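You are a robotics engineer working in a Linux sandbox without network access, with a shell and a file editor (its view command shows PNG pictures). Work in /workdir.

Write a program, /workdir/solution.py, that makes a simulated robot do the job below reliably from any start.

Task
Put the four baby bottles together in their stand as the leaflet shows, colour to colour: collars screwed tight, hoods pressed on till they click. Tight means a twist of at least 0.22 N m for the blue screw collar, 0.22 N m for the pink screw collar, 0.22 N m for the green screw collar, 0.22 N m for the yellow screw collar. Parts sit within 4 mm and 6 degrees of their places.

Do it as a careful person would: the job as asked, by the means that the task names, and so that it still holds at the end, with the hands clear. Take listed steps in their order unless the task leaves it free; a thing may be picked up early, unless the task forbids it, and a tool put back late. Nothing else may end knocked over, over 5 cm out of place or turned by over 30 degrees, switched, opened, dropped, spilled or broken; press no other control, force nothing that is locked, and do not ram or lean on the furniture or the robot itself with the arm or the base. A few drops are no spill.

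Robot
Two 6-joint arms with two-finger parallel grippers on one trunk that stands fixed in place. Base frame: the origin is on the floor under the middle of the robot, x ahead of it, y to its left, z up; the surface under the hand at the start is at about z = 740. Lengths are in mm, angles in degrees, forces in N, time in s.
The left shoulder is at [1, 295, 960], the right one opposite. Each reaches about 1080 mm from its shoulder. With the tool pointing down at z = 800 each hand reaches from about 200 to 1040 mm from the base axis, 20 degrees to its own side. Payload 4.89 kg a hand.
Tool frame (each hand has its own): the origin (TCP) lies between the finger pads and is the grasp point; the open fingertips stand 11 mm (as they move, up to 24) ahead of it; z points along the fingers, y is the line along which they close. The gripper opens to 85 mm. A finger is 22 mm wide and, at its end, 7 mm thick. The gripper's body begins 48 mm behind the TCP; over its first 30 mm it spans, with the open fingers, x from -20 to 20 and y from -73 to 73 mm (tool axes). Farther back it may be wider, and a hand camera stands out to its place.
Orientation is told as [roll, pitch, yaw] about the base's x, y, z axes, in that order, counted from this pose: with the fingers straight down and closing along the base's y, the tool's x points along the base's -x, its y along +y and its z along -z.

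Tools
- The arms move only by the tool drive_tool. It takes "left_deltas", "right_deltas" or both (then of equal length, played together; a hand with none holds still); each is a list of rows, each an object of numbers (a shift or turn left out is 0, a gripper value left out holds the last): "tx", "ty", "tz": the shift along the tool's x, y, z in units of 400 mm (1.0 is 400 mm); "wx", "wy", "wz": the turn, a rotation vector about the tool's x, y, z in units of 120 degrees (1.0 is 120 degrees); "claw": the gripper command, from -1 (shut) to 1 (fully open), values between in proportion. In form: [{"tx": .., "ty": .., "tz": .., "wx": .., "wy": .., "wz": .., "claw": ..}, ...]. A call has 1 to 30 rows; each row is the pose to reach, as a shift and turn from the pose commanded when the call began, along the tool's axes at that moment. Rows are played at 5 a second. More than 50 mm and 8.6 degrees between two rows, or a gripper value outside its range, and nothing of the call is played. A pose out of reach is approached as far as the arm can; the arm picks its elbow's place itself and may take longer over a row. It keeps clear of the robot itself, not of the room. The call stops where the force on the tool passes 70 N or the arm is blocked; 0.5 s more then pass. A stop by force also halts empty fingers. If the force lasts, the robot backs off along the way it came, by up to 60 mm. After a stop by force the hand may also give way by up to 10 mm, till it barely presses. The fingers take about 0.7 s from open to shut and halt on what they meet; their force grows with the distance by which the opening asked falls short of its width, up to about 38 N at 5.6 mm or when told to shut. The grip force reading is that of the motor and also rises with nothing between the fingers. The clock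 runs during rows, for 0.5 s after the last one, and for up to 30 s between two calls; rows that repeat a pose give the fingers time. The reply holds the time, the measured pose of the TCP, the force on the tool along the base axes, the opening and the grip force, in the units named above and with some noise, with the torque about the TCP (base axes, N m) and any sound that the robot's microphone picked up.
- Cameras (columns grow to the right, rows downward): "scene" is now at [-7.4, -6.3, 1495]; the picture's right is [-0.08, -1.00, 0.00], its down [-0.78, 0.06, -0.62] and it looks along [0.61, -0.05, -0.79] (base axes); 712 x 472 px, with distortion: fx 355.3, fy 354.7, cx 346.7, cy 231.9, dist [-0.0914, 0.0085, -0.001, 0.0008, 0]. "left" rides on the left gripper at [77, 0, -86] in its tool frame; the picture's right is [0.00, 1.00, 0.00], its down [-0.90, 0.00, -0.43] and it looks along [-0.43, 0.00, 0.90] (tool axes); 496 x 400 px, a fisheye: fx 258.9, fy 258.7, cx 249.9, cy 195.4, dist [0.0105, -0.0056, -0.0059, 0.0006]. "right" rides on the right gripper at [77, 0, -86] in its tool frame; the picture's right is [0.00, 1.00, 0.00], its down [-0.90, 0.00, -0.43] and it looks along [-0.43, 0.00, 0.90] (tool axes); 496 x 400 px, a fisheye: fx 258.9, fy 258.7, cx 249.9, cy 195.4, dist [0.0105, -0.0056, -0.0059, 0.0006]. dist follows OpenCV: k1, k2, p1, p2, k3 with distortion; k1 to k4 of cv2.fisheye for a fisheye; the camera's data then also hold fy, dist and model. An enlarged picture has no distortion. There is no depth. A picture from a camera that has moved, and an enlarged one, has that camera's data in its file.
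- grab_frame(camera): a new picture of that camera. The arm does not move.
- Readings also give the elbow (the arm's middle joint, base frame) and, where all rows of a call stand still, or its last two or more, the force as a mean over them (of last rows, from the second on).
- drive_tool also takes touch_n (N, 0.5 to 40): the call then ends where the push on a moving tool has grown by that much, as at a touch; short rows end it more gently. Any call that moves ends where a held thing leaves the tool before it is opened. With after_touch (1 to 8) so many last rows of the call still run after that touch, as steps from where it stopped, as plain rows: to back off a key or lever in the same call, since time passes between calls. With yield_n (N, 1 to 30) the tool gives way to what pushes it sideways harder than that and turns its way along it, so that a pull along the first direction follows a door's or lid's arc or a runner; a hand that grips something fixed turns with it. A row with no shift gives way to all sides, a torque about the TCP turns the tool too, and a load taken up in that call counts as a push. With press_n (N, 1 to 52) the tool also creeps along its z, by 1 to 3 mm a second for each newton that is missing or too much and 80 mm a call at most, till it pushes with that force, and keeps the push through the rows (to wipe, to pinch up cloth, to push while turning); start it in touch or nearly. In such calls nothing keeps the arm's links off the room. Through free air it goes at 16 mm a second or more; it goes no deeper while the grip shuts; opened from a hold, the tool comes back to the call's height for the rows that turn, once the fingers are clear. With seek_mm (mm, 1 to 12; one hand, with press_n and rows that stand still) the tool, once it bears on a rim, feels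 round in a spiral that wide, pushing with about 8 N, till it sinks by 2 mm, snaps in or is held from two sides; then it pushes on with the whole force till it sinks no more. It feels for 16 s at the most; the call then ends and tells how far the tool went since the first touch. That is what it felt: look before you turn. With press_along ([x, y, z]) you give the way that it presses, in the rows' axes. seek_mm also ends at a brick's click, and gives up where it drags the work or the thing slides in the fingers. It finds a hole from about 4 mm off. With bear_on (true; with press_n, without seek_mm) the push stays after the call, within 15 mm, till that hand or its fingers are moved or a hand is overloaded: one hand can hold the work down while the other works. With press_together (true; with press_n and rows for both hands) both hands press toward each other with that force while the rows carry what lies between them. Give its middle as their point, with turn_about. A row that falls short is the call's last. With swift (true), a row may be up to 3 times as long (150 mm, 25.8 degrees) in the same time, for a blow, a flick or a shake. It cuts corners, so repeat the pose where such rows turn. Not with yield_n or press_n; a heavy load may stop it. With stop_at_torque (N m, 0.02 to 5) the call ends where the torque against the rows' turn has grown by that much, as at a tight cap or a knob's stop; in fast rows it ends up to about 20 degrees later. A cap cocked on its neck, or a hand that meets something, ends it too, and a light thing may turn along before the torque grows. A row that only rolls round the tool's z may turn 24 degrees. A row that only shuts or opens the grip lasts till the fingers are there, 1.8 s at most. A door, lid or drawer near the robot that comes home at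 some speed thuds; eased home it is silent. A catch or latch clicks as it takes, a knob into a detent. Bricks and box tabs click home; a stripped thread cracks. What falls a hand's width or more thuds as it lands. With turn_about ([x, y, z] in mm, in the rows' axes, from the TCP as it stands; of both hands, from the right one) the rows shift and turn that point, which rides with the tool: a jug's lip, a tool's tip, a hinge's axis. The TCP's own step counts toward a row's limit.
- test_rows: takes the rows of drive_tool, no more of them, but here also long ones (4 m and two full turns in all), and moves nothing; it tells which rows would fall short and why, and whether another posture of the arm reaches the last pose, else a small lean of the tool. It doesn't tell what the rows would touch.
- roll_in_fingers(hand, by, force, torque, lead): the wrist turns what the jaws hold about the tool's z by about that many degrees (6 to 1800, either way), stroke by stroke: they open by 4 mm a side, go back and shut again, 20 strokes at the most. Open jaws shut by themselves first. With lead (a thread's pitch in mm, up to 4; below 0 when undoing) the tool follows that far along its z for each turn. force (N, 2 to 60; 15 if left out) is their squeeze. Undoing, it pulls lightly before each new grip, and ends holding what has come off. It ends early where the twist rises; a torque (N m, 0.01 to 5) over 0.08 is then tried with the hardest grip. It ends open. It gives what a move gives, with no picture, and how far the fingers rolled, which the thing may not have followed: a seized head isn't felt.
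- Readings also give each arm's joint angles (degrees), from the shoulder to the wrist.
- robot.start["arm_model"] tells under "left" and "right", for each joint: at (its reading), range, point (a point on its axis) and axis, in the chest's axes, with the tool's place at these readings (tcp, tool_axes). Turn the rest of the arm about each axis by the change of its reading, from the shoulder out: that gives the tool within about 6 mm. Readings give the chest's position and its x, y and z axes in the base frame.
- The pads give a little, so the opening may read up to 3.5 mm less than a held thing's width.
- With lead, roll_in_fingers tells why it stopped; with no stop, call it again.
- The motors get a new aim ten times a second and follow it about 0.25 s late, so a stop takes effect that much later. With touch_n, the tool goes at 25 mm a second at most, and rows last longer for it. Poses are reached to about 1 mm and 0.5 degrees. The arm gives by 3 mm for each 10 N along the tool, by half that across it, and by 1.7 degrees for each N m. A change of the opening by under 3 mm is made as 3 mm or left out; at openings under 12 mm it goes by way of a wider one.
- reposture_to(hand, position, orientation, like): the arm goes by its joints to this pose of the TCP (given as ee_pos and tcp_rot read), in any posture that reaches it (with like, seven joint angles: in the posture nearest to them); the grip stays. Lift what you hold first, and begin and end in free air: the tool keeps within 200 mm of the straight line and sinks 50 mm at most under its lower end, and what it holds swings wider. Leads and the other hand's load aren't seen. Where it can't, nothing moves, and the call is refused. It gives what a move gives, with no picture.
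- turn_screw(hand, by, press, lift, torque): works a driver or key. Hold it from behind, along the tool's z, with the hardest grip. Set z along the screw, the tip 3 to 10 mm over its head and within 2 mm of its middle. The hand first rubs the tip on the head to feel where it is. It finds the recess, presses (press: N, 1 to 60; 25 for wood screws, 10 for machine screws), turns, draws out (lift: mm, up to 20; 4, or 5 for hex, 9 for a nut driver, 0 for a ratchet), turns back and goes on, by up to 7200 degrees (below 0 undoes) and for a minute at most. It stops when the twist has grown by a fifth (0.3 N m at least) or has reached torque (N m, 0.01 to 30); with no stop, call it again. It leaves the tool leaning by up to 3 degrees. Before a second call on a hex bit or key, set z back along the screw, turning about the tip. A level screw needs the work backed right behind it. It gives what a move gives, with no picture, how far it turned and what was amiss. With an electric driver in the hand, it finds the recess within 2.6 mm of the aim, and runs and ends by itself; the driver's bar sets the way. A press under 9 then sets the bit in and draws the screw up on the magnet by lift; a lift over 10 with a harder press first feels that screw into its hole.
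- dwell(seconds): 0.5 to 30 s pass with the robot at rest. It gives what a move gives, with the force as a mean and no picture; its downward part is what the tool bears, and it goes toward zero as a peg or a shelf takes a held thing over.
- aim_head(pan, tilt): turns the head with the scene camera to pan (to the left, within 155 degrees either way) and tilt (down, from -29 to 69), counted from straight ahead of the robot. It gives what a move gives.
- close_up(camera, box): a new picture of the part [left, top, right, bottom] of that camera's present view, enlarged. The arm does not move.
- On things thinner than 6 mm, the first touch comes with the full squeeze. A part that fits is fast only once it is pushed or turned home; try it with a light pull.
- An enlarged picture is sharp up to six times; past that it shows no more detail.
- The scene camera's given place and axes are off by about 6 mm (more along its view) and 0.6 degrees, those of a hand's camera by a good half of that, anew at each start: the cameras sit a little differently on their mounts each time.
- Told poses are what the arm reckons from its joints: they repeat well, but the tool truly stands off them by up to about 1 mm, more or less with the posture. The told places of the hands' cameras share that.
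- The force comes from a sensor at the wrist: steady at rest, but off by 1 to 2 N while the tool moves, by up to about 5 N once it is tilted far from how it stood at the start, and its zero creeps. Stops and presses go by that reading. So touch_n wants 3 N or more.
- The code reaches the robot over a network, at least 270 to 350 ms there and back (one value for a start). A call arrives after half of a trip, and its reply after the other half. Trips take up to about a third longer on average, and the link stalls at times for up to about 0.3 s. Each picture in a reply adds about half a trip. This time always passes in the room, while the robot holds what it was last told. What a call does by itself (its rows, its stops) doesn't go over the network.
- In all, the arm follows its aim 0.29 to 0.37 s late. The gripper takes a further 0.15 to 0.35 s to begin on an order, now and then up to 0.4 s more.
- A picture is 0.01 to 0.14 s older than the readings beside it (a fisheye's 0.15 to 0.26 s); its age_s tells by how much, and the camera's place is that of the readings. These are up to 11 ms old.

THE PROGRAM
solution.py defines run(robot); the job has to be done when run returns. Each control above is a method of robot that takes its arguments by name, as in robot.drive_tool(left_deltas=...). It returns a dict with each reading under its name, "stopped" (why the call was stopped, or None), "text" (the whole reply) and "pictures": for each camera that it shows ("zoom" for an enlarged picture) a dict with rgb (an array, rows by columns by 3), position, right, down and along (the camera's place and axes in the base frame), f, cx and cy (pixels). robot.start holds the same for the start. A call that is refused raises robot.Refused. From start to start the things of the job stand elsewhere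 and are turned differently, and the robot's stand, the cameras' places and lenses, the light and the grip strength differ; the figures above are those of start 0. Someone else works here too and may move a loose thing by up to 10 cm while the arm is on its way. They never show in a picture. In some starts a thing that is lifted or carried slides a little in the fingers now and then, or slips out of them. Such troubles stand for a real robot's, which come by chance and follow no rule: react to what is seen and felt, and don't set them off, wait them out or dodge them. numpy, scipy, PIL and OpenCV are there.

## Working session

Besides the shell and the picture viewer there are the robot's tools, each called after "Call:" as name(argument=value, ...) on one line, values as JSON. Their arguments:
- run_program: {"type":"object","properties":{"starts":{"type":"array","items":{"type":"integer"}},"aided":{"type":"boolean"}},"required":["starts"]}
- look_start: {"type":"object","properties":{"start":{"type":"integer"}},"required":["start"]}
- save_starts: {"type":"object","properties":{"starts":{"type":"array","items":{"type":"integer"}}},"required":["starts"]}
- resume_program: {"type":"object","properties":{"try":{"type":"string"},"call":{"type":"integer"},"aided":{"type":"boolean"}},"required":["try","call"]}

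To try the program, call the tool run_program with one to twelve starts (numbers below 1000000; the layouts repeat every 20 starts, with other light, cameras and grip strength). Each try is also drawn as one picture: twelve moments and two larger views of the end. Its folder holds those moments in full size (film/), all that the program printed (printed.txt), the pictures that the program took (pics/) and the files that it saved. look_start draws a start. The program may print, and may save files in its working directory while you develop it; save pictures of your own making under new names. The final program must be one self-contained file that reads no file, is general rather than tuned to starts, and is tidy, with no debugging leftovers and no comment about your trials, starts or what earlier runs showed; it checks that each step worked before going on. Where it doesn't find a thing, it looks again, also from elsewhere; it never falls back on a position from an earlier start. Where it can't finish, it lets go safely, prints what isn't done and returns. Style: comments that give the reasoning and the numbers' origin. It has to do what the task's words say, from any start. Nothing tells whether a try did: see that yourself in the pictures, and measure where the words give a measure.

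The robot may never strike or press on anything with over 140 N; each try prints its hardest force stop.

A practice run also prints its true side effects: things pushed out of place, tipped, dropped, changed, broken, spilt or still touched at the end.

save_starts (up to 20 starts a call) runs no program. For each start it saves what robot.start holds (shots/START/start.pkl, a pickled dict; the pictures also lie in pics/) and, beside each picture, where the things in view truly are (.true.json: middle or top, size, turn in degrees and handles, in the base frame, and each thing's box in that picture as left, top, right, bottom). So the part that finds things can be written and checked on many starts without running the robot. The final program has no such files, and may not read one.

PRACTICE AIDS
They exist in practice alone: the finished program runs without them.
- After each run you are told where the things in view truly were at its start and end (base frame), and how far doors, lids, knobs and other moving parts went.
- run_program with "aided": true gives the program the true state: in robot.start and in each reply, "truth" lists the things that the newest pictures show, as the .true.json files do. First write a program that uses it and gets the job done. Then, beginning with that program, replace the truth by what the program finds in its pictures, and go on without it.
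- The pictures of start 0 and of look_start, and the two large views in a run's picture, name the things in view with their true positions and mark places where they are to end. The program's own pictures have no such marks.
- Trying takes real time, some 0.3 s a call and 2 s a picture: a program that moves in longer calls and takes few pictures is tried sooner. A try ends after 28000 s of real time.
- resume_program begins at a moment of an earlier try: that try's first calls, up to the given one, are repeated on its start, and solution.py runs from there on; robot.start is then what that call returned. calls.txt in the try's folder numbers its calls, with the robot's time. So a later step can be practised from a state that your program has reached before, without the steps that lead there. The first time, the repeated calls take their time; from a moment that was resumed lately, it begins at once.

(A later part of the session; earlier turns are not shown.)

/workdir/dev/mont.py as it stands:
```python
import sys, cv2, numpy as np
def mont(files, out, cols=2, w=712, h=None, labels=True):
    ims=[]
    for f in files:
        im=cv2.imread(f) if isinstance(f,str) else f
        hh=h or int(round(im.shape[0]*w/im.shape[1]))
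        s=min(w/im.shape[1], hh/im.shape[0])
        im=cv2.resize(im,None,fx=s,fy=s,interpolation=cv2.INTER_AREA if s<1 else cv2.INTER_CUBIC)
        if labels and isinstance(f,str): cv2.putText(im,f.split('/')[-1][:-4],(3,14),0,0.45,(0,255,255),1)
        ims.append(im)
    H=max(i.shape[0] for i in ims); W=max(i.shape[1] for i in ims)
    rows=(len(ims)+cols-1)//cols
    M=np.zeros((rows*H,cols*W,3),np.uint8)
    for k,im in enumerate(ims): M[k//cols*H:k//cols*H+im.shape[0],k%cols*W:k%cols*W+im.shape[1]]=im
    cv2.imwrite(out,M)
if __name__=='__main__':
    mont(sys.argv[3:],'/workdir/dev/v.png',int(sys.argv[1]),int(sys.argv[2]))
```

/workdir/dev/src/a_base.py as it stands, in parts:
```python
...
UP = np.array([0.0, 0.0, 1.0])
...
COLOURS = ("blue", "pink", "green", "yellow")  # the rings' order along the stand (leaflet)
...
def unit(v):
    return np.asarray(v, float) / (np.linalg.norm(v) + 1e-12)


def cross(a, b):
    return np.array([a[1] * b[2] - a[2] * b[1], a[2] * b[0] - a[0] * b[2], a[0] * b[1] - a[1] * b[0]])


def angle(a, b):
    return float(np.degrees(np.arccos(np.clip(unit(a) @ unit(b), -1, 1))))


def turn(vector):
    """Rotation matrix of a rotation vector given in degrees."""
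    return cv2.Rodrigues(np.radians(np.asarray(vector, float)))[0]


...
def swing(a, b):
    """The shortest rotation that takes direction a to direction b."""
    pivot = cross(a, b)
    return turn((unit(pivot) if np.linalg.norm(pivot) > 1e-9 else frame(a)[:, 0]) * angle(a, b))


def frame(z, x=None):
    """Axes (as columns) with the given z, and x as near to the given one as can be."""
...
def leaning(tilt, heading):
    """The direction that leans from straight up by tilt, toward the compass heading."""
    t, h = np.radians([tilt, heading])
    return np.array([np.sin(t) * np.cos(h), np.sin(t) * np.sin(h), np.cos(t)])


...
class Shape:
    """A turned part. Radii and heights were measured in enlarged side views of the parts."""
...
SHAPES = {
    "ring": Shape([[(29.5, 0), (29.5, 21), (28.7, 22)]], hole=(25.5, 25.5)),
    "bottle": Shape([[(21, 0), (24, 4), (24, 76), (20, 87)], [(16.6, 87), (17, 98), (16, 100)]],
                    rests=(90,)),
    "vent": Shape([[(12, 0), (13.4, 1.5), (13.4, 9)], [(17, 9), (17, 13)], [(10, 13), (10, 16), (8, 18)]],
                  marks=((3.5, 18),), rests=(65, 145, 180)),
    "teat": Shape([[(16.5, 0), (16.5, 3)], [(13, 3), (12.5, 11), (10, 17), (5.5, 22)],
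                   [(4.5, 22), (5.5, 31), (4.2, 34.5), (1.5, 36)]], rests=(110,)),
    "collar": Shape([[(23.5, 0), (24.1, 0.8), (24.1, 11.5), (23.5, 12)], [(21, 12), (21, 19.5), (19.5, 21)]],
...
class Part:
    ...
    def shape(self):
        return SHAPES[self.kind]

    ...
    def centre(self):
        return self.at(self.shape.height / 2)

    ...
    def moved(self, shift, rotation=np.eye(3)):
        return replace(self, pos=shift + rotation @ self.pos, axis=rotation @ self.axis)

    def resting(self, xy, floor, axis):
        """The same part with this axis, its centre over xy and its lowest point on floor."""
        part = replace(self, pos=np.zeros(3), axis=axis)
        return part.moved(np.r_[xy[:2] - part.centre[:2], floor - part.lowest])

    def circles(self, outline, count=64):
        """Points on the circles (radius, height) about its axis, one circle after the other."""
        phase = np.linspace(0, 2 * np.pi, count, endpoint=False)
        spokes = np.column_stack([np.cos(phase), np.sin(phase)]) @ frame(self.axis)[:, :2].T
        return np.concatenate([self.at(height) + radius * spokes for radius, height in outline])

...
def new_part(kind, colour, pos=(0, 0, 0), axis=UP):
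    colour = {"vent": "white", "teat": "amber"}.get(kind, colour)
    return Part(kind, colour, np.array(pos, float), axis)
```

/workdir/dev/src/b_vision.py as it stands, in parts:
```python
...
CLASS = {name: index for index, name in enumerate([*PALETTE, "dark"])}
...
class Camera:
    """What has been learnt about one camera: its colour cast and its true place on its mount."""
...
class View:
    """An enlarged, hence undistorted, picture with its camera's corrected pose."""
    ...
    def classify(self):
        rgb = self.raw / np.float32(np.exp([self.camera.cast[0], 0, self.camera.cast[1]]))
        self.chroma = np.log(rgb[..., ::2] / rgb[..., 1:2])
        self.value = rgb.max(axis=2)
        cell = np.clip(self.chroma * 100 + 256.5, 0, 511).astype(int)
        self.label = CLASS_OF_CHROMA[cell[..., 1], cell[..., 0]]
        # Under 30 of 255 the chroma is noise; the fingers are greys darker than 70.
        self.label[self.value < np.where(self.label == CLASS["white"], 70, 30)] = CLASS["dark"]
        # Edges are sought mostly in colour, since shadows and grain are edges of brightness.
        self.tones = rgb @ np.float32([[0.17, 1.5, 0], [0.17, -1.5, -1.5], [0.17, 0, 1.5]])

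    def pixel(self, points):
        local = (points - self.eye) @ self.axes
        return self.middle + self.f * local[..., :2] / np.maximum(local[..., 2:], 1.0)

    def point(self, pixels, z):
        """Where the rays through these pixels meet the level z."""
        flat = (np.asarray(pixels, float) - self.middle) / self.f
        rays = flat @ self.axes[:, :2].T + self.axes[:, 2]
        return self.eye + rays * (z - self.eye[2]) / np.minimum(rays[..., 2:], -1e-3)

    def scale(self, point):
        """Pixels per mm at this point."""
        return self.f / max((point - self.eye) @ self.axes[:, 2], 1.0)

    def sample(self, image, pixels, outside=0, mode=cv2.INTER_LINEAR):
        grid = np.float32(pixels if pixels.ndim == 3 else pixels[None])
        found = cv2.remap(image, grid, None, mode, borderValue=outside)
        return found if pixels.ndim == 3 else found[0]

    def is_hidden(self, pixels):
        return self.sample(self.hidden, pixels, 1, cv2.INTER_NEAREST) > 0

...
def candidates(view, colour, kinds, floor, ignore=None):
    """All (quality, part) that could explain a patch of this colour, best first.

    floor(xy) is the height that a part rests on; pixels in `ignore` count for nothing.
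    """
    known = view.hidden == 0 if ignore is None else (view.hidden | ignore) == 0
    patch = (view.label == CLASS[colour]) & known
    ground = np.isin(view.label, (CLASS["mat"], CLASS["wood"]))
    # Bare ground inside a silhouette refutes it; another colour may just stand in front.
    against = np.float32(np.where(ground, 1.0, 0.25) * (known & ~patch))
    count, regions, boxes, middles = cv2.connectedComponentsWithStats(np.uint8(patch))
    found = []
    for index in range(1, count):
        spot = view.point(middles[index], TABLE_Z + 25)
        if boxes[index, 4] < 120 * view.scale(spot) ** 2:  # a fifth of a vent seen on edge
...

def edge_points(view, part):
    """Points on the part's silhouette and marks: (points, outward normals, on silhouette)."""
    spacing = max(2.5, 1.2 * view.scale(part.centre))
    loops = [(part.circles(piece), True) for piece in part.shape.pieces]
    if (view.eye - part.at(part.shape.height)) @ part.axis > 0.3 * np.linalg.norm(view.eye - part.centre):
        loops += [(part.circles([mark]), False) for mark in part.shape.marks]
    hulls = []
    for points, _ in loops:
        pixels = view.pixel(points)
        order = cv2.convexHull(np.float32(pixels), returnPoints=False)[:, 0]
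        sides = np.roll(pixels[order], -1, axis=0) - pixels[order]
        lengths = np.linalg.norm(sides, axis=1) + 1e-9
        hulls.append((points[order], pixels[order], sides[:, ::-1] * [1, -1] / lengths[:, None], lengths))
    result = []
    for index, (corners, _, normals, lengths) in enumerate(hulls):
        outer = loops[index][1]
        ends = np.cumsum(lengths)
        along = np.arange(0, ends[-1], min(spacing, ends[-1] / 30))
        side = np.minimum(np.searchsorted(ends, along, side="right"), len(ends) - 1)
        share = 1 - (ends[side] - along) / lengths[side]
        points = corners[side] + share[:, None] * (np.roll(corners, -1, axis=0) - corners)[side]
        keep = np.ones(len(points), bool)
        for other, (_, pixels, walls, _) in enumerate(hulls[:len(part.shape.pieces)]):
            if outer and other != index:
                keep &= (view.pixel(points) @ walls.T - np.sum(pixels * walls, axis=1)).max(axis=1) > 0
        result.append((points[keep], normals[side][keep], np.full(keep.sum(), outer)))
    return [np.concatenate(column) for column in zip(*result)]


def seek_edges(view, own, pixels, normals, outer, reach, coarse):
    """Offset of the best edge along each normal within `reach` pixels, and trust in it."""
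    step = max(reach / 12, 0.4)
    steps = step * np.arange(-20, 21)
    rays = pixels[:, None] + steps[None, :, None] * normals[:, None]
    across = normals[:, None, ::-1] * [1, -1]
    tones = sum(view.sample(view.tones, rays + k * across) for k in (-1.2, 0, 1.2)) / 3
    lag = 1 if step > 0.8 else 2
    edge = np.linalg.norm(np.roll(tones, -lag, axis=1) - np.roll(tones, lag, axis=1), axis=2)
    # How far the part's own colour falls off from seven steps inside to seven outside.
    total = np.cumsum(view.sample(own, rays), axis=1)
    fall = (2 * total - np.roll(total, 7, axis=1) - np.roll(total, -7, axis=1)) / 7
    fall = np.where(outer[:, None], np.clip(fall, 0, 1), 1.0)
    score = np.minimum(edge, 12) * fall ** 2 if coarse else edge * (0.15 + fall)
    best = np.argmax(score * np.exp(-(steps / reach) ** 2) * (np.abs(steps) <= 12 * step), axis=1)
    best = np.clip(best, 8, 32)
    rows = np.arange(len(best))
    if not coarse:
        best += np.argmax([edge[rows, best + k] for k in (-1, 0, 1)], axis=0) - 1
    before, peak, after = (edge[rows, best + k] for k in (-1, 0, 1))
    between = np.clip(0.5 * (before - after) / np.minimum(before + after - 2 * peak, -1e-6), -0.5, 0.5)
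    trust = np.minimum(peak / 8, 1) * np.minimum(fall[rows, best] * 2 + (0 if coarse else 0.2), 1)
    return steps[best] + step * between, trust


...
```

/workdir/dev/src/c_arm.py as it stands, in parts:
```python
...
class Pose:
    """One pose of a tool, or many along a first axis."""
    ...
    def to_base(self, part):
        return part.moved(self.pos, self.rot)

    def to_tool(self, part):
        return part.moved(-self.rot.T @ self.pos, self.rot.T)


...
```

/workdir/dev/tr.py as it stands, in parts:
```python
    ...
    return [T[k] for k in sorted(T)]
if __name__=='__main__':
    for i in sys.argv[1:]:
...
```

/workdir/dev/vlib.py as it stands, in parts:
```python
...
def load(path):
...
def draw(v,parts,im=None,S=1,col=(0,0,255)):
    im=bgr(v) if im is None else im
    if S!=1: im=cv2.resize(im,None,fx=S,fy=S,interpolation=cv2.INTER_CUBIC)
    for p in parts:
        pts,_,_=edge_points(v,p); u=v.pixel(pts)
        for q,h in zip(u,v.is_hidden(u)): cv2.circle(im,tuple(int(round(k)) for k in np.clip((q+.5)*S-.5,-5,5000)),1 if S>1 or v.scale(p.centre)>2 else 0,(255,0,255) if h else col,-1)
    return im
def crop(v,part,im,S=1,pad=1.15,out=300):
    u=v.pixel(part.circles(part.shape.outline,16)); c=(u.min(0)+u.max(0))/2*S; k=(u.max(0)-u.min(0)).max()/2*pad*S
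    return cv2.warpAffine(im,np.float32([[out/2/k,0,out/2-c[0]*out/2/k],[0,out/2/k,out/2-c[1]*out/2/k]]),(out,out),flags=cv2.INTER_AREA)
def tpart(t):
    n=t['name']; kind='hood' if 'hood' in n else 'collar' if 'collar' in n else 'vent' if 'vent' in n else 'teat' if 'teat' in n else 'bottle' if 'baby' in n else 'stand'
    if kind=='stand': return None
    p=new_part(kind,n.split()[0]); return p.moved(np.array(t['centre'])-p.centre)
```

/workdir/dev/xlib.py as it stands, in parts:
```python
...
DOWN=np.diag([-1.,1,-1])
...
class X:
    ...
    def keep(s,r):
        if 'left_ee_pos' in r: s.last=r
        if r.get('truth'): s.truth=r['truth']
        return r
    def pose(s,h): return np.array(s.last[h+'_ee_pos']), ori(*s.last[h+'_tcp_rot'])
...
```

View /workdir/dev/v.png

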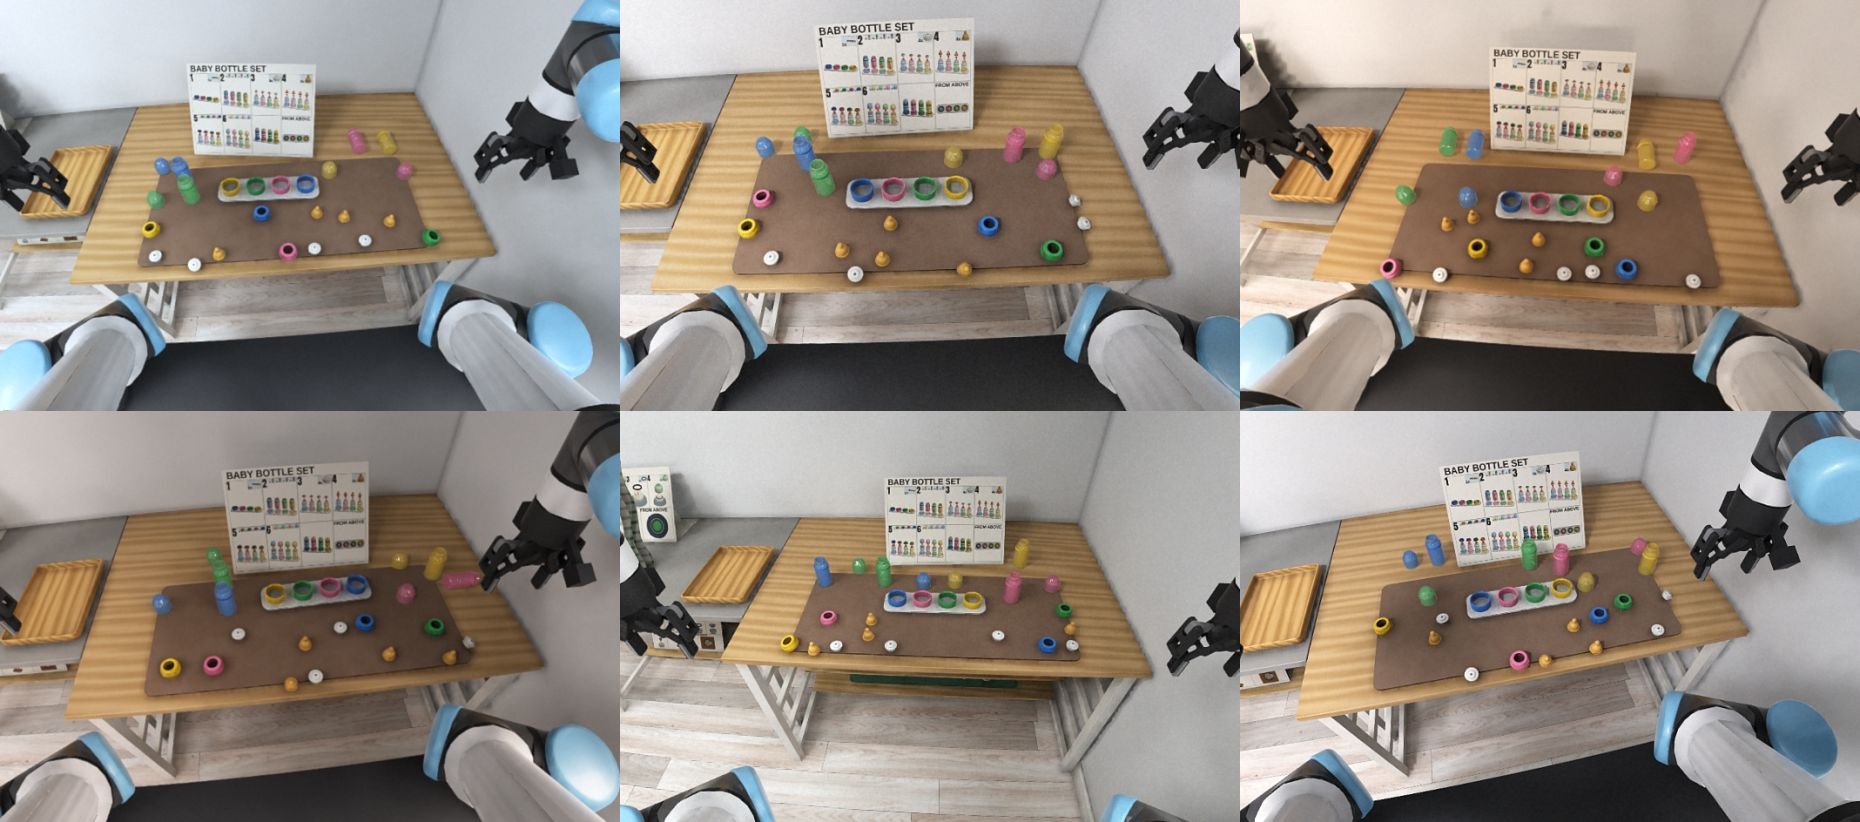

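```bash
cd /workdir && python3 - <<'E'
s=open('dev/src/b_vision.py').read()
i=s.index('def seek_edges(')
s=s[:i]+'''def edge_strength(view, colour, pixels, normals, outer, blur):
    """How plainly (0 to 1) the picture has an edge at each pixel, square to its normal."""
    du, dv = (view.sample(slope, pixels) for slope in view.slopes(blur))
    across = np.linalg.norm(du * normals[:, :1] + dv * normals[:, 1:], axis=-1)
    along = np.linalg.norm(du * normals[:, 1:] - dv * normals[:, :1], axis=-1)
    strength = np.maximum(across - along, 0)
    # Beyond a true outline the part's own colour has ended. Half strength is at a step of
    # 5 in 255, about what the bare rim of a clear hood makes.
    beyond = view.sample(view.has(colour), pixels + 3 * blur * normals)
    return strength / (strength + 5) * (1 - 0.6 * beyond * outer), across


def visible_edges(view, part, above):
    points, normals, outer = edge_points(view, part)
    pixels = view.pixel(points)
    seen = ~view.is_hidden(pixels) & ((points - part.pos) @ part.axis > above)
    return points[seen], pixels[seen], normals[seen], outer[seen], seen.mean()


def align(view, part, search, above):
    """Slide the part across the view, by up to `search` mm, onto the most edges."""
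    points, pixels, normals, outer, _ = visible_edges(view, part, above)
    if len(points) < 20:
        return 0.0, part
    scale = view.scale(part.centre)
    step = max(0.6 * scale, 1.0)
    steps = np.arange(-int(search * scale / step), int(search * scale / step) + 1) * step
    shifts = np.stack(np.meshgrid(steps, steps), axis=-1).reshape(-1, 1, 2)
    score = edge_strength(view, part.colour, pixels[::2] + shifts, normals[::2], outer[::2], step)[0].mean(axis=1)
    return score.max(), part.moved(view.axes[:, :2] @ shifts[score.argmax(), 0] / scale)


def fit(part, views, prior, loose, tilt, above):
    """Pull the part's edges onto the nearest ones in the views. Returns (support, part).

    Support is the mean strength of the edges found in place.
    """
    stiffness = np.diag(1 / np.square([*loose, *[np.radians(tilt)] * 3]))
    for reach in (1.6, 1.6, 1.2, 1.0, 0.8, 0.6, 0.6):
        normal = stiffness.copy()
        pull = stiffness @ np.r_[prior.centre - part.centre, cross(part.axis, prior.axis)]
        agree = []
        for view in views:
            points, pixels, normals, outer, share = visible_edges(view, part, above)
            if len(points) < 20:
                continue
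            scale = view.scale(part.centre)
            span, blur = max(reach * scale, 2.0), max(0.22 * scale, 0.8)
            steps = np.linspace(-1.2, 1.2, 25) * span
            strength, across = edge_strength(view, part.colour, pixels + steps[:, None, None] * normals,
                                             normals, outer, blur)
            crest = (across >= np.roll(across, 1, axis=0)) & (across >= np.roll(across, -1, axis=0))
            score = (strength * crest * np.exp(-(steps[:, None] / span) ** 2))[1:-1]
            best, index = score.argmax(axis=0) + 1, np.arange(len(points))
            before, peak, after = (across[best + k, index] for k in (-1, 0, 1))
            between = np.clip(0.5 * (before - after) / np.minimum(before + after - 2 * peak, -1e-6), -0.5, 0.5)
            offset, trust = steps[best] + 0.1 * span * between, (strength * crest)[best, index]
            # Pixels along the normal per mm of each point's motion, then per change of pose.
            local = np.column_stack([view.f * normals, -np.sum(normals * (pixels - view.middle), axis=1)])
            slope = local @ view.axes.T / ((points - view.eye) @ view.axes[:, 2:])
            slope = np.hstack([slope, np.cross(points - part.centre, slope)])
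            # Neighbouring points share their errors, so they count as 25 good to 0.12 mm.
            weight = trust ** 2 / (1 + (offset / (0.4 * span)) ** 2) * 25 * share / len(points)
            weight /= max(0.12 * scale, 0.3) ** 2
            normal += slope.T @ (slope * weight[:, None])
            pull += slope.T @ (offset * weight)
            agree.append(np.mean(trust * np.exp(-(offset / max(0.5 * scale, 1.2)) ** 2)))
        if not agree:
            return 0.0, part
        change = np.linalg.solve(normal, pull)
        change /= max(1, np.linalg.norm(change[3:]) / 0.12, np.linalg.norm(change[:3]) / 6)
        part = part.turned(turn(np.degrees(change[3:]))).moved(change[:3])
    return float(np.mean(agree)), part


def measure(prior, views, loose=(8, 8, 1.5), tilt=20.0, search=5.0, above=-1.0):
    """The pose near `prior` that best explains the views' edges. Returns (support, part).

    `loose` (mm along the base axes) and `tilt` say how wrong the prior may be, `search` (mm)
    how far off its edges may be. Edges under the height `above` on the part are left out.
    """
    def oddness(part):
        shift = np.sum(((part.centre - prior.centre) / loose) ** 2)
        return 0.01 * (shift + 2 * (angle(part.axis, prior.axis) / tilt) ** 2)

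    view = views[-1]
    ray = unit(prior.centre - view.eye)
    depth = 1 / np.linalg.norm(ray / loose)
    guesses = [prior.moved(k * depth * ray) for k in ((0, -1.2, 1.2) if depth > 3 else (0,))]
    # Neighbouring guesses differ by about 2 mm at the part's ends, which fit can bridge.
    step = 130 / max(prior.shape.height / 2, 12)
    for lean in np.arange(step, min(1.8 * tilt, 3.5 * step), step):
        for heading in np.linspace(0, 360, round(5 * lean / step), endpoint=False):
            guesses.append(prior.turned(swing(prior.axis, frame(prior.axis) @ leaning(lean, heading))))
    aligned = sorted((align(view, guess, search, above) for guess in guesses),
                     key=lambda item: oddness(item[1]) - item[0])
    fits = [fit(part, views, prior, loose, tilt, above) for _, part in aligned[:4]]
    return min(fits, key=lambda item: oddness(item[1]) - item[0])
'''
s=s.replace('''        self.tones = rgb @ np.float32([[0.17, 1.5, 0], [0.17, -1.5, -1.5], [0.17, 0, 1.5]])
''','''        self.tones = rgb @ np.float32([[0.17, 1.5, 0], [0.17, -1.5, -1.5], [0.17, 0, 1.5]])
        self.memo = {}

    def has(self, colour):
        """1 where the picture has this colour, else 0."""
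        if colour not in self.memo:
            mask = self.label == CLASS[colour]
            if colour == "amber":  # turns yellow where its red is overexposed
                mask |= (self.label == CLASS["yellow"]) & (self.raw[..., 0] > 243)
            self.memo[colour] = np.float32(mask)
        return self.memo[colour]

    def slopes(self, blur):
        """The steps in tone from left to right and from top to bottom, at this blur."""
        blur = round(blur * 2) / 2
        if blur not in self.memo:
            smooth = cv2.GaussianBlur(self.tones, (0, 0), blur)
            gain = 2.5 * np.hypot(blur, 1.5) / 8  # makes a sharp step read as its height
            self.memo[blur] = [cv2.Sobel(smooth, -1, k, 1 - k, scale=gain) for k in (1, 0)]
        return self.memo[blur]
''')
s=s.replace('patch = (view.label == CLASS[colour]) & known','patch = (view.has(colour) > 0) & known')
open('dev/src/b_vision.py','w').write(s)
s=open('dev/src/a_base.py').read()
s=s.replace('''    def resting(self''','''    def turned(self, rotation):
        """The same part turned about its centre."""
        return self.moved(self.centre - rotation @ self.centre, rotation)

    def resting(self''')
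open('dev/src/a_base.py','w').write(s)
E
cat > dev/t1.py <<'E'
exec(open('/workdir/dev/vlib.py').read())
ims=[]
for s in (20,22,24,27,29,38):
    for v in load(f'runs/010_start{s}/pics.pkl'):
        if v.tag.startswith('hover'):
            t=v.p['thing']; tp=tpart(t); t0=time.time()
            fl=740 if t['tilt']==90 else 747
            C=[c for c in candidates(v,tp.colour,[tp.kind],lambda xy:fl) if np.linalg.norm(c[1].centre-tp.centre)<40 and c[1].tilt<95]; t1=time.time()
            if not C: print(s,v.tag,'none'); continue
            sup,p=measure(C[0][1],[v],loose=(8,8,4))
            if t['tilt'] or sup<.75 or p.tilt>2: print(s,v.tag[6:],'q%.2f'%C[0][0],'tilt %.0f->%.1f (%d)'%(C[0][1].tilt,p.tilt,t['tilt']),p.centre-tp.centre,'sup %.2f'%sup,'%.2f %.2f'%(t1-t0,time.time()-t1))
            if t['tilt'] or tp.kind in('hood','bottle'): ims.append(crop(v,p,draw(v,[p]),out=200))
mont(ims,'dev/v.png',8,200)
E
python3 dev/t1.py
```

```text
20 blue bottle hood q0.78 tilt 0->14.6 (12) [ 2.21 -3.27 -1.98] sup 0.85 0.54 0.11
20 air vent q0.96 tilt 0->28.3 (28) [ 0.85 -2.19 -3.82] sup 0.85 0.30 0.14
20 yellow baby bottle q0.69 tilt 90->90.0 (90) [2.33 2.   2.34] sup 0.62 0.35 0.19
20 pink baby bottle q0.71 tilt 90->88.1 (90) [0.29 1.38 4.25] sup 0.80 0.36 0.18
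22 blue bottle hood q0.78 tilt 0->12.6 (10) [ 3.02  1.87 -3.78] sup 0.85 0.51 0.11
22 air vent q0.94 tilt 0->24.8 (24) [ 2.94  1.22 -3.85] sup 0.85 0.33 0.14
22 air vent q0.78 tilt 0->21.6 (22) [ 1.32 -1.22 -3.07] sup 0.82 0.42 0.14
22 teat q0.77 tilt 0->10.1 (22) [ 2.54 -0.54  4.77] sup 0.92 0.13 0.11
22 air vent q0.75 tilt 65->63.6 (34) [-4.75 -0.6  14.75] sup 0.44 0.25 0.13
24 blue baby bottle q0.76 tilt 90->89.1 (90) [-3.07 -0.5   0.83] sup 0.82 0.71 0.24
24 green baby bottle q0.64 tilt 90->89.1 (90) [-3.62 -1.5   0.24] sup 0.79 0.44 0.19
24 air vent q0.95 tilt 0->22.6 (23) [-2.01 -0.54 -1.8 ] sup 0.84 0.32 0.13
24 yellow baby bottle q0.78 tilt 90->84.7 (90) [1.73 1.71 2.61] sup 0.56 0.37 0.18
27 teat q0.72 tilt 0->7.8 (19) [-3.25  0.12  1.45] sup 0.91 0.13 0.10
38 air vent q0.90 tilt 0->28.6 (28) [-5.17 -0.03 -5.18] sup 0.84 0.34 0.13
38 teat q0.72 tilt 0->7.1 (20) [1.82 5.38 0.54] sup 0.92 0.13 0.11
```

View /workdir/dev/v.png

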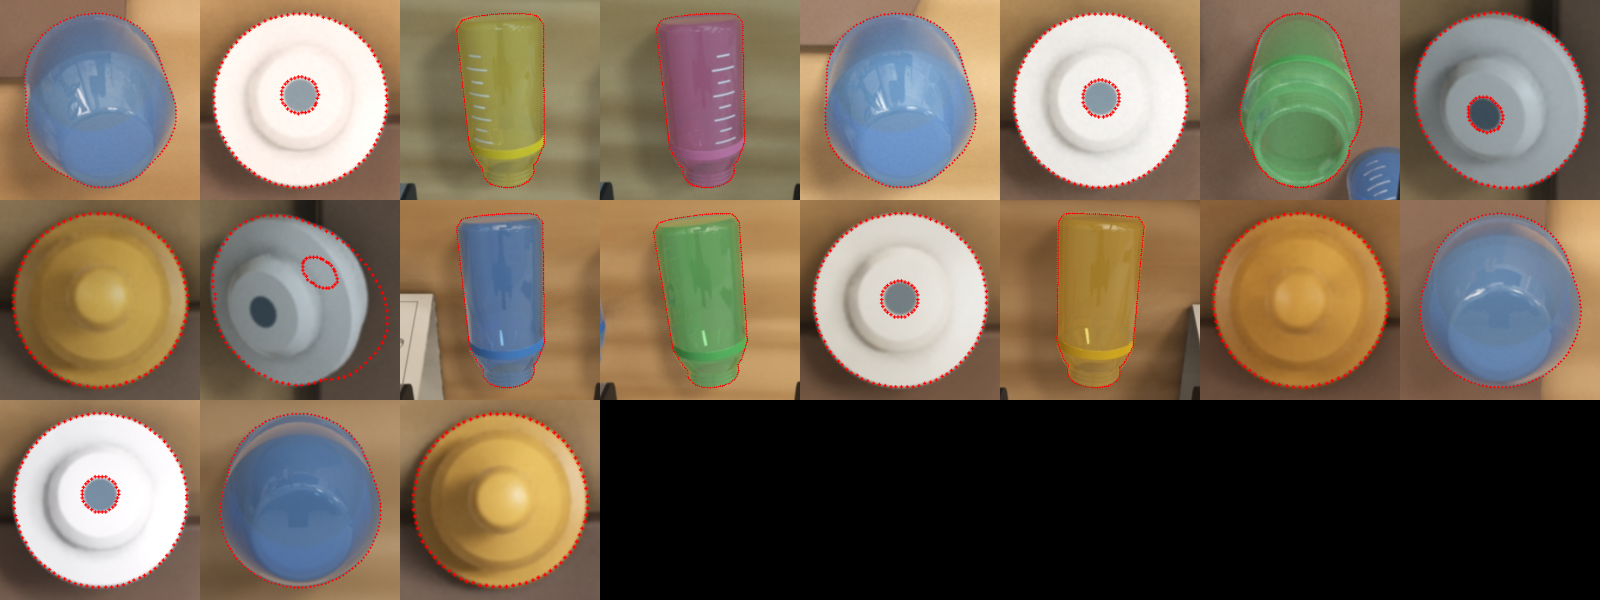

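```bash
cd /workdir && python3 - <<'E'
import pickle
for f in ['003_start13','005_start13','006_start14','009_start14']:
    P=pickle.load(open(f'runs/{f}/pics.pkl','rb')); print(f,[(i,p['cam'][0],p['tag']) for i,p in enumerate(P)])
print([t for t in P[0]['truth'] if 'teat' in t['name'] or 'stand' in t['name']][:2])
E
```

```text
003_start13 [(0, 'l', 'air vent_hover'), (1, 'l', 'air vent_gripped'), (2, 'l', 'air vent_own'), (3, 'l', 'teat_hover'), (4, 'l', 'teat_gripped'), (5, 'l', 'teat_own'), (6, 'l', 'pink screw_hover'), (7, 'l', 'pink screw_gripped'), (8, 'l', 'pink screw_own'), (9, 'l', 'blue bottle hood_hover'), (10, 'l', 'blue bottle hood_gripped'), (11, 'l', 'blue bottle hood_own'), (12, 'l', 'green baby_hover'), (13, 'l', 'green baby_gripped'), (14, 'l', 'green baby_own')]
005_start13 [(0, 'l', 'air vent_own'), (1, 'r', 'air vent_side'), (2, 'r', 'air vent_under'), (3, 'l', 'teat_own'), (4, 'r', 'teat_side'), (5, 'r', 'teat_under'), (6, 'l', 'pink screw_own'), (7, 'r', 'pink screw_side'), (8, 'r', 'pink screw_under'), (9, 'l', 'blue bottle hood_own'), (10, 'r', 'blue bottle hood_side'), (11, 'r', 'blue bottle hood_under'), (12, 'l', 'green baby_own'), (13, 'r', 'green baby_side'), (14, 'r', 'green baby_under')]
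006_start14 [(0, 's', ''), (1, 'l', 'bottle_over'), (2, 'l', 'blue baby_done'), (3, 's', ''), (4, 'l', 'vent_over'), (5, 'l', 'vent_done'), (6, 's', ''), (7, 'l', 'teat_over'), (8, 'l', 'teat_done'), (9, 's', ''), (10, 'r', 'collar_over'), (11, 's', ''), (12, 's', ''), (13, 's', 'collar_on'), (14, 's', ''), (15, 's', ''), (16, 's', 'rolled'), (17, 's', ''), (18, 's', ''), (19, 's', 'rolled')]
009_start14 [(0, 's', ''), (1, 'l', 'holder'), (2, 's', 'hold'), (3, 's', ''), (4, 's', ''), (5, 'l', 'tight'), (6, 'l', 'hood_in'), (7, 'l', 'hood_over'), (8, 's', ''), (9, 'l', 'hood_loose'), (10, 's', ''), (11, 'l', 'hood_on'), (12, 's', ''), (13, 'r', 'hand90'), (14, 'r', 'hand0')]
[{'name': 'bottle stand', 'centre': [740.0, 10.0, 763.0], 'size': [316.0, 88.0, 32.0], 'yaw': -90.0, 'tilt': 0, 'foot_top_z': [747.0, 779.0]}, {'name': 'teat', 'centre': [740.0, 126.0, 879.0], 'size': [34.0, 32.0, 36.0], 'yaw': 87.0, 'tilt': 0, 'foot_top_z': [861.0, 897.0]}]
```

```bash
cd /workdir && python3 - <<'E'
import pickle,sys
sys.path.insert(0,'dev')
from mont import mont
A=pickle.load(open('runs/005_start13/pics.pkl','rb'));B=pickle.load(open('runs/006_start14/pics.pkl','rb'));C=pickle.load(open('runs/010_start20/pics.pkl','rb'))
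mont([p['rgb'][...,::-1].copy() for p in (A[3],A[4],A[5],[p for p in C if p['tag']=='rings'][0],B[1],B[4],B[7],B[8])],'dev/v.png',4,460)
E
```

```text
(no output)
```

View /workdir/dev/v.png

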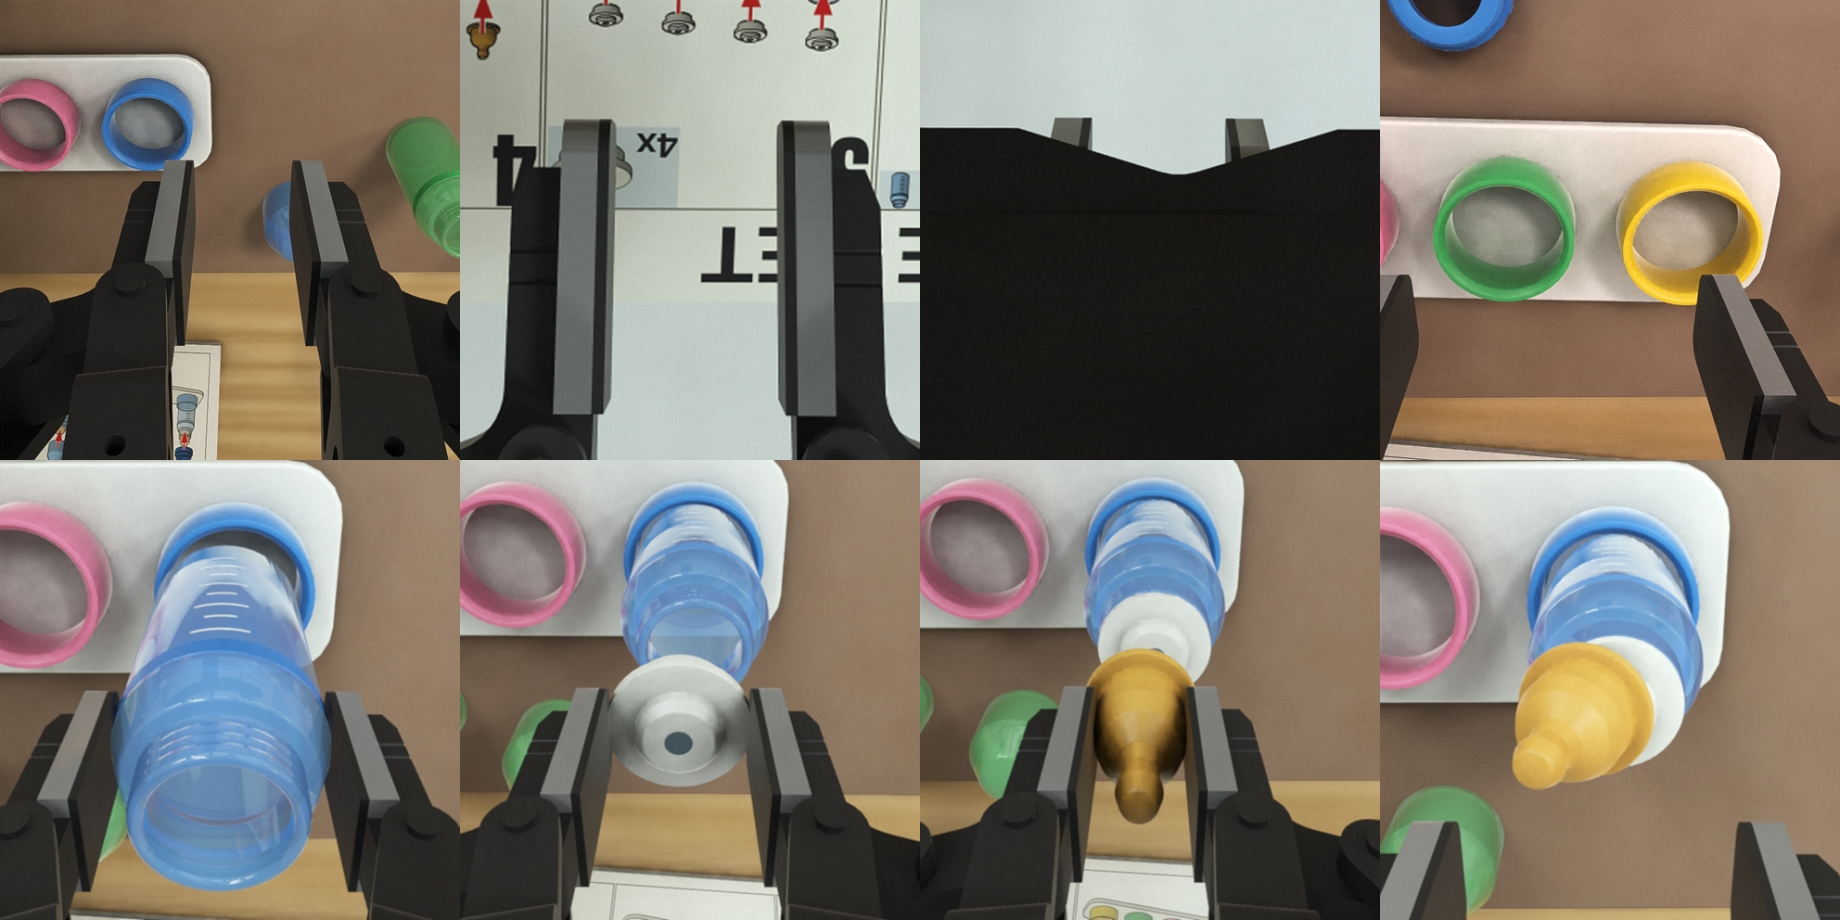

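```bash
cd /workdir && python3 - <<'E'
s=open('dev/src/b_vision.py').read()
i=s.index('def edge_points('); j=s.index('def edge_strength(')
s=s[:i]+'''def edge_points(view, part):
    """Points on the part's contours: (points, outward normals in the picture, on its outline)."""
    spacing = max(2.5, 1.2 * view.scale(part.centre))
    eye_height = (view.eye - part.pos) @ part.axis
    pieces = part.shape.pieces
    marks = [[mark] for mark in part.shape.marks if eye_height - mark[1] > 0.3 * np.linalg.norm(view.eye - part.pos)]
    hulls = []
    for loop in pieces + marks:
        points = part.circles(loop)
        pixels = view.pixel(points)
        order = cv2.convexHull(np.float32(pixels), returnPoints=False)[:, 0]
        sides = np.roll(pixels[order], -1, axis=0) - pixels[order]
        lengths = np.linalg.norm(sides, axis=1) + 1e-9
        hulls.append((points[order], pixels[order], sides[:, ::-1] * [1, -1] / lengths[:, None], lengths))
    result = []
    for index, (corners, _, normals, lengths) in enumerate(hulls):
        ends = np.cumsum(lengths)
        along = np.arange(0, ends[-1], min(spacing, ends[-1] / 30))
        side = np.minimum(np.searchsorted(ends, along, side="right"), len(ends) - 1)
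        share = 1 - (ends[side] - along) / lengths[side]
        points = corners[side] + share[:, None] * (np.roll(corners, -1, axis=0) - corners)[side]
        keep, outer = np.ones(len(points), bool), np.full(len(points), index < len(pieces))
        for other, (_, pixels, walls, _) in enumerate(hulls[:len(pieces)]):
            if index < len(pieces) and other != index:
                clear = (view.pixel(points) @ walls.T - np.sum(pixels * walls, axis=1)).max(axis=1) > 0
                outer &= clear
                if (other > index) == (eye_height > pieces[max(other, index)][0][1]):  # it is in front
                    keep &= clear
        result.append((points[keep], normals[side][keep], outer[keep]))
    return [np.concatenate(column) for column in zip(*result)]


'''+s[j:]
open('dev/src/b_vision.py','w').write(s)
s=open('dev/src/a_base.py').read()
s=s.replace('Shape([[(29.5, 0), (29.5, 21), (28.7, 22)]], hole=(25.5, 25.5))','Shape([[(29, 0), (29, 21.3), (28.4, 22)]], marks=((25, 22),), hole=(25, 25))')
s=s.replace("(17, 98), (16, 100)]],\n                    rests=(90,))","(17, 98), (16, 100)]],\n                    marks=((14, 100),), rests=(90,))")
open('dev/src/a_base.py','w').write(s)
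E
cat > dev/t3.py <<'E'
exec(open('/workdir/dev/vlib.py').read())
def resid(v,p,acc):
    pts,px,n,outer,_=visible_edges(v,p,-1); sc=v.scale(p.centre); st=np.linspace(-1.5,1.5,31)
    _,ac=edge_strength(v,p.colour,px+st[:,None,None]*sc*n,n,outer,max(.15*sc,.8))
    h=(pts-p.pos)@p.axis; r=np.linalg.norm(pts-p.pos-h[:,None]*p.axis,axis=1)
    for k in range(len(h)):
        acc.setdefault((p.kind,round(r[k]*2)/2,round(h[k]),bool(outer[k])),[]).append(ac[:,k]/(ac[:,k].max()+3))
def report(acc):
    for k in sorted(acc,key=lambda k:(k[0],k[2],k[1])):
        if len(acc[k])>=MIN:
            m=np.mean(acc[k],0); print(k,len(acc[k]),'off %.1f peak %.2f mean %.2f'%(np.linspace(-1.5,1.5,31)[m.argmax()],m.max(),m.mean()))
MIN=30
if __name__=='__main__':
  acc={};ims=[]
  for s in (20,22,24,27,29,38):
    for v in load(f'runs/010_start{s}/pics.pkl'):
        if v.tag.startswith('hover') and not v.p['thing']['tilt']:
            tp=tpart(v.p['thing']); sup,p=measure(tp,[v],loose=(8,8,1),tilt=2,search=9); resid(v,p,acc)
            if tp.kind=='teat' and len(ims)<3: ims.append(crop(v,p,draw(v,[p]),out=400))
        if v.tag=='rings':
            for c in COLOURS:
                C=candidates(v,c,['ring'],lambda xy:757)
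                if C and C[0][0]>.6:
                    sup,p=measure(C[0][1],[v],loose=(8,8,1),tilt=1,above=15); resid(v,p,acc)
                    if s==20 and len(ims)<1: ims.append(crop(v,p,draw(v,[p]),out=400))
  report(acc)
  V=load('runs/006_start14/pics.pkl'); 
  v=[v for v in V if v.tag=='teat_over'][0]; r=v.p['state']; P=Pose(np.array(r['left_ee_pos']),Rotation.from_euler('xyz',r['left_tcp_rot'],degrees=True).as_matrix()@DOWN)
  sup,p=measure(P.to_base(new_part('teat',0,(0,0,28.5),-UP)),[v],loose=(3,3,3),tilt=3); print(sup,P.to_tool(p)); ims.append(crop(v,p,draw(v,[p],S=2),S=2,out=400))
  mont(ims,'dev/v.png',4,400)
E
python3 dev/t3.py
```

```text
('bottle', 24.0, 4, True) 41 off 0.1 peak 0.94 mean 0.52
('bottle', 24.0, 76, True) 31 off -0.1 peak 0.95 mean 0.56
('bottle', 16.5, 87, False) 43 off -0.4 peak 0.65 mean 0.48
('bottle', 14.0, 100, False) 91 off 1.5 peak 0.61 mean 0.43
('bottle', 16.0, 100, True) 31 off 0.1 peak 0.97 mean 0.55
('collar', 24.0, 1, True) 196 off 0.0 peak 0.93 mean 0.55
('collar', 24.0, 11, True) 151 off 0.0 peak 0.95 mean 0.42
('collar', 21.0, 12, False) 180 off -0.1 peak 0.62 mean 0.42
('collar', 24.0, 12, True) 45 off 0.2 peak 0.92 mean 0.37
('collar', 21.0, 19, False) 120 off 0.3 peak 0.56 mean 0.42
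('collar', 21.0, 19, True) 98 off 0.0 peak 0.97 mean 0.41
('collar', 21.0, 20, False) 42 off -0.2 peak 0.74 mean 0.42
('collar', 13.5, 21, False) 288 off 0.1 peak 0.95 mean 0.42
('hood', 24.0, 0, True) 90 off 0.0 peak 0.96 mean 0.39
('hood', 24.0, 29, True) 123 off 0.0 peak 0.92 mean 0.41
('hood', 24.0, 30, True) 31 off -0.1 peak 0.96 mean 0.39
('ring', 29.0, 0, True) 1225 off 0.4 peak 0.88 mean 0.72
('ring', 29.0, 21, True) 1715 off 0.0 peak 0.90 mean 0.55
('ring', 25.0, 22, False) 2603 off -0.5 peak 0.66 mean 0.56
('teat', 16.5, 0, True) 213 off 0.0 peak 0.93 mean 0.41
('teat', 13.0, 3, False) 198 off 0.1 peak 0.72 mean 0.43
('teat', 16.5, 3, True) 231 off 0.1 peak 0.88 mean 0.38
('teat', 12.5, 11, False) 134 off 1.5 peak 0.61 mean 0.37
('teat', 4.5, 22, False) 60 off 1.5 peak 0.68 mean 0.38
('teat', 5.5, 31, False) 68 off -1.3 peak 0.53 mean 0.43
('vent', 17.0, 9, True) 272 off 0.0 peak 0.92 mean 0.40
('vent', 10.0, 13, False) 169 off -0.4 peak 0.70 mean 0.41
('vent', 17.0, 13, True) 344 off -0.1 peak 0.95 mean 0.30
('vent', 10.0, 16, False) 199 off -1.3 peak 0.64 mean 0.42
('vent', 3.5, 18, False) 210 off -0.4 peak 0.80 mean 0.31
0.34434754074760804 teat
```

View /workdir/dev/v.png

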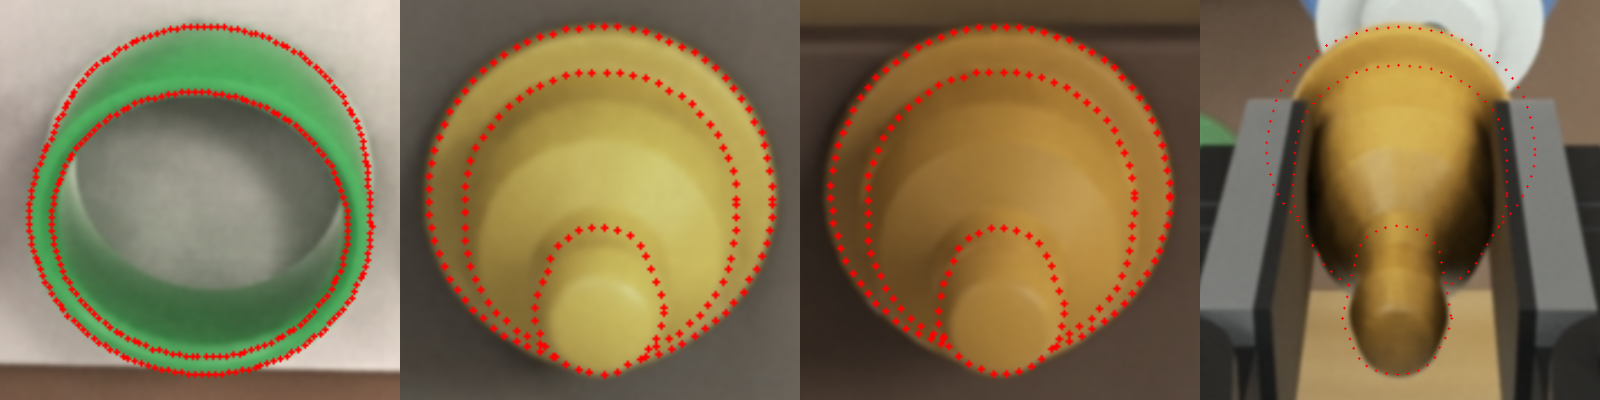

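```bash
cd /workdir && python3 - <<'E'
s=open('dev/src/a_base.py').read()
s=s.replace('''[(13, 3), (12.5, 11), (10, 17), (5.5, 22)],
                   [(4.5, 22), (5.5, 31), (4.2, 34.5), (1.5, 36)]]''','''[(13, 3), (12, 11.5), (9.3, 17.5), (4, 24)],
                   [(4, 24), (5, 30), (4.7, 33), (2.5, 36)]]''')
s=s.replace("[(10, 13), (10, 16), (8, 18)]","[(9.7, 13), (9.3, 16), (7.5, 18)]").replace("((3.5, 18),)","((3.2, 18),)")
s=s.replace("\n                    marks=((14, 100),), rests=(90,))","\n                    rests=(90,))").replace("marks=((25, 22),), hole=(25, 25)","marks=((24.8, 22),), hole=(25, 25)")
open('dev/src/a_base.py','w').write(s)
E
cat >> dev/vlib.py <<'E'
def pose_of(r,h): return Pose(np.array(r[h+'_ee_pos']),Rotation.from_euler('xyz',r[h+'_tcp_rot'],degrees=True).as_matrix()@DOWN)
def undist(p):
    K=np.array([[p['f'],0,p['cx']],[0,p.get('fy',p['f']),p['cy']],[0,0,1]]); N=K.copy(); N[1,1]=N[0,0]
    return dict(p,rgb=cv2.undistort(p['rgb'],K,np.array(p['dist']),None,N)),K,N
E
python3 - <<'E'
exec(open('/workdir/dev/vlib.py').read())
p=pickle.load(open('runs/010_start22/pics.pkl','rb'))[0]; q,K,N=undist(p); v=View(q,Camera())
u=np.array([(209,137),(352,129),(194,26),(354,19)])*712/620
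u=cv2.undistortPoints(u[:,None],K,np.array(p['dist']),P=N)[:,0]
b=v.point(u[:2],740); print(b,np.linalg.norm(b[0]-b[1]))
for z in range(900,1100,20):
    t=v.point(u[2:],z); print(z,np.linalg.norm(t[0]-t[1]).round(),(t.mean(0)-b.mean(0)).round(),np.linalg.norm(t.mean(0)-b.mean(0)).round())
E
```

```text
[[ 741.91  247.06  740.  ]
 [ 762.19 -170.07  740.  ]] 417.62955469415135
900 502.0 [329.  16. 160.] 367.0
920 485.0 [292.  14. 180.] 344.0
940 468.0 [255.  12. 200.] 325.0
960 451.0 [218.  10. 220.] 310.0
980 434.0 [181.   8. 240.] 301.0
1000 417.0 [144.   6. 260.] 297.0
1020 400.0 [107.   5. 280.] 300.0
1040 383.0 [ 70.   3. 300.] 308.0
1060 366.0 [ 33.   1. 320.] 322.0
1080 349.0 [ -4.  -1. 340.] 340.0
```

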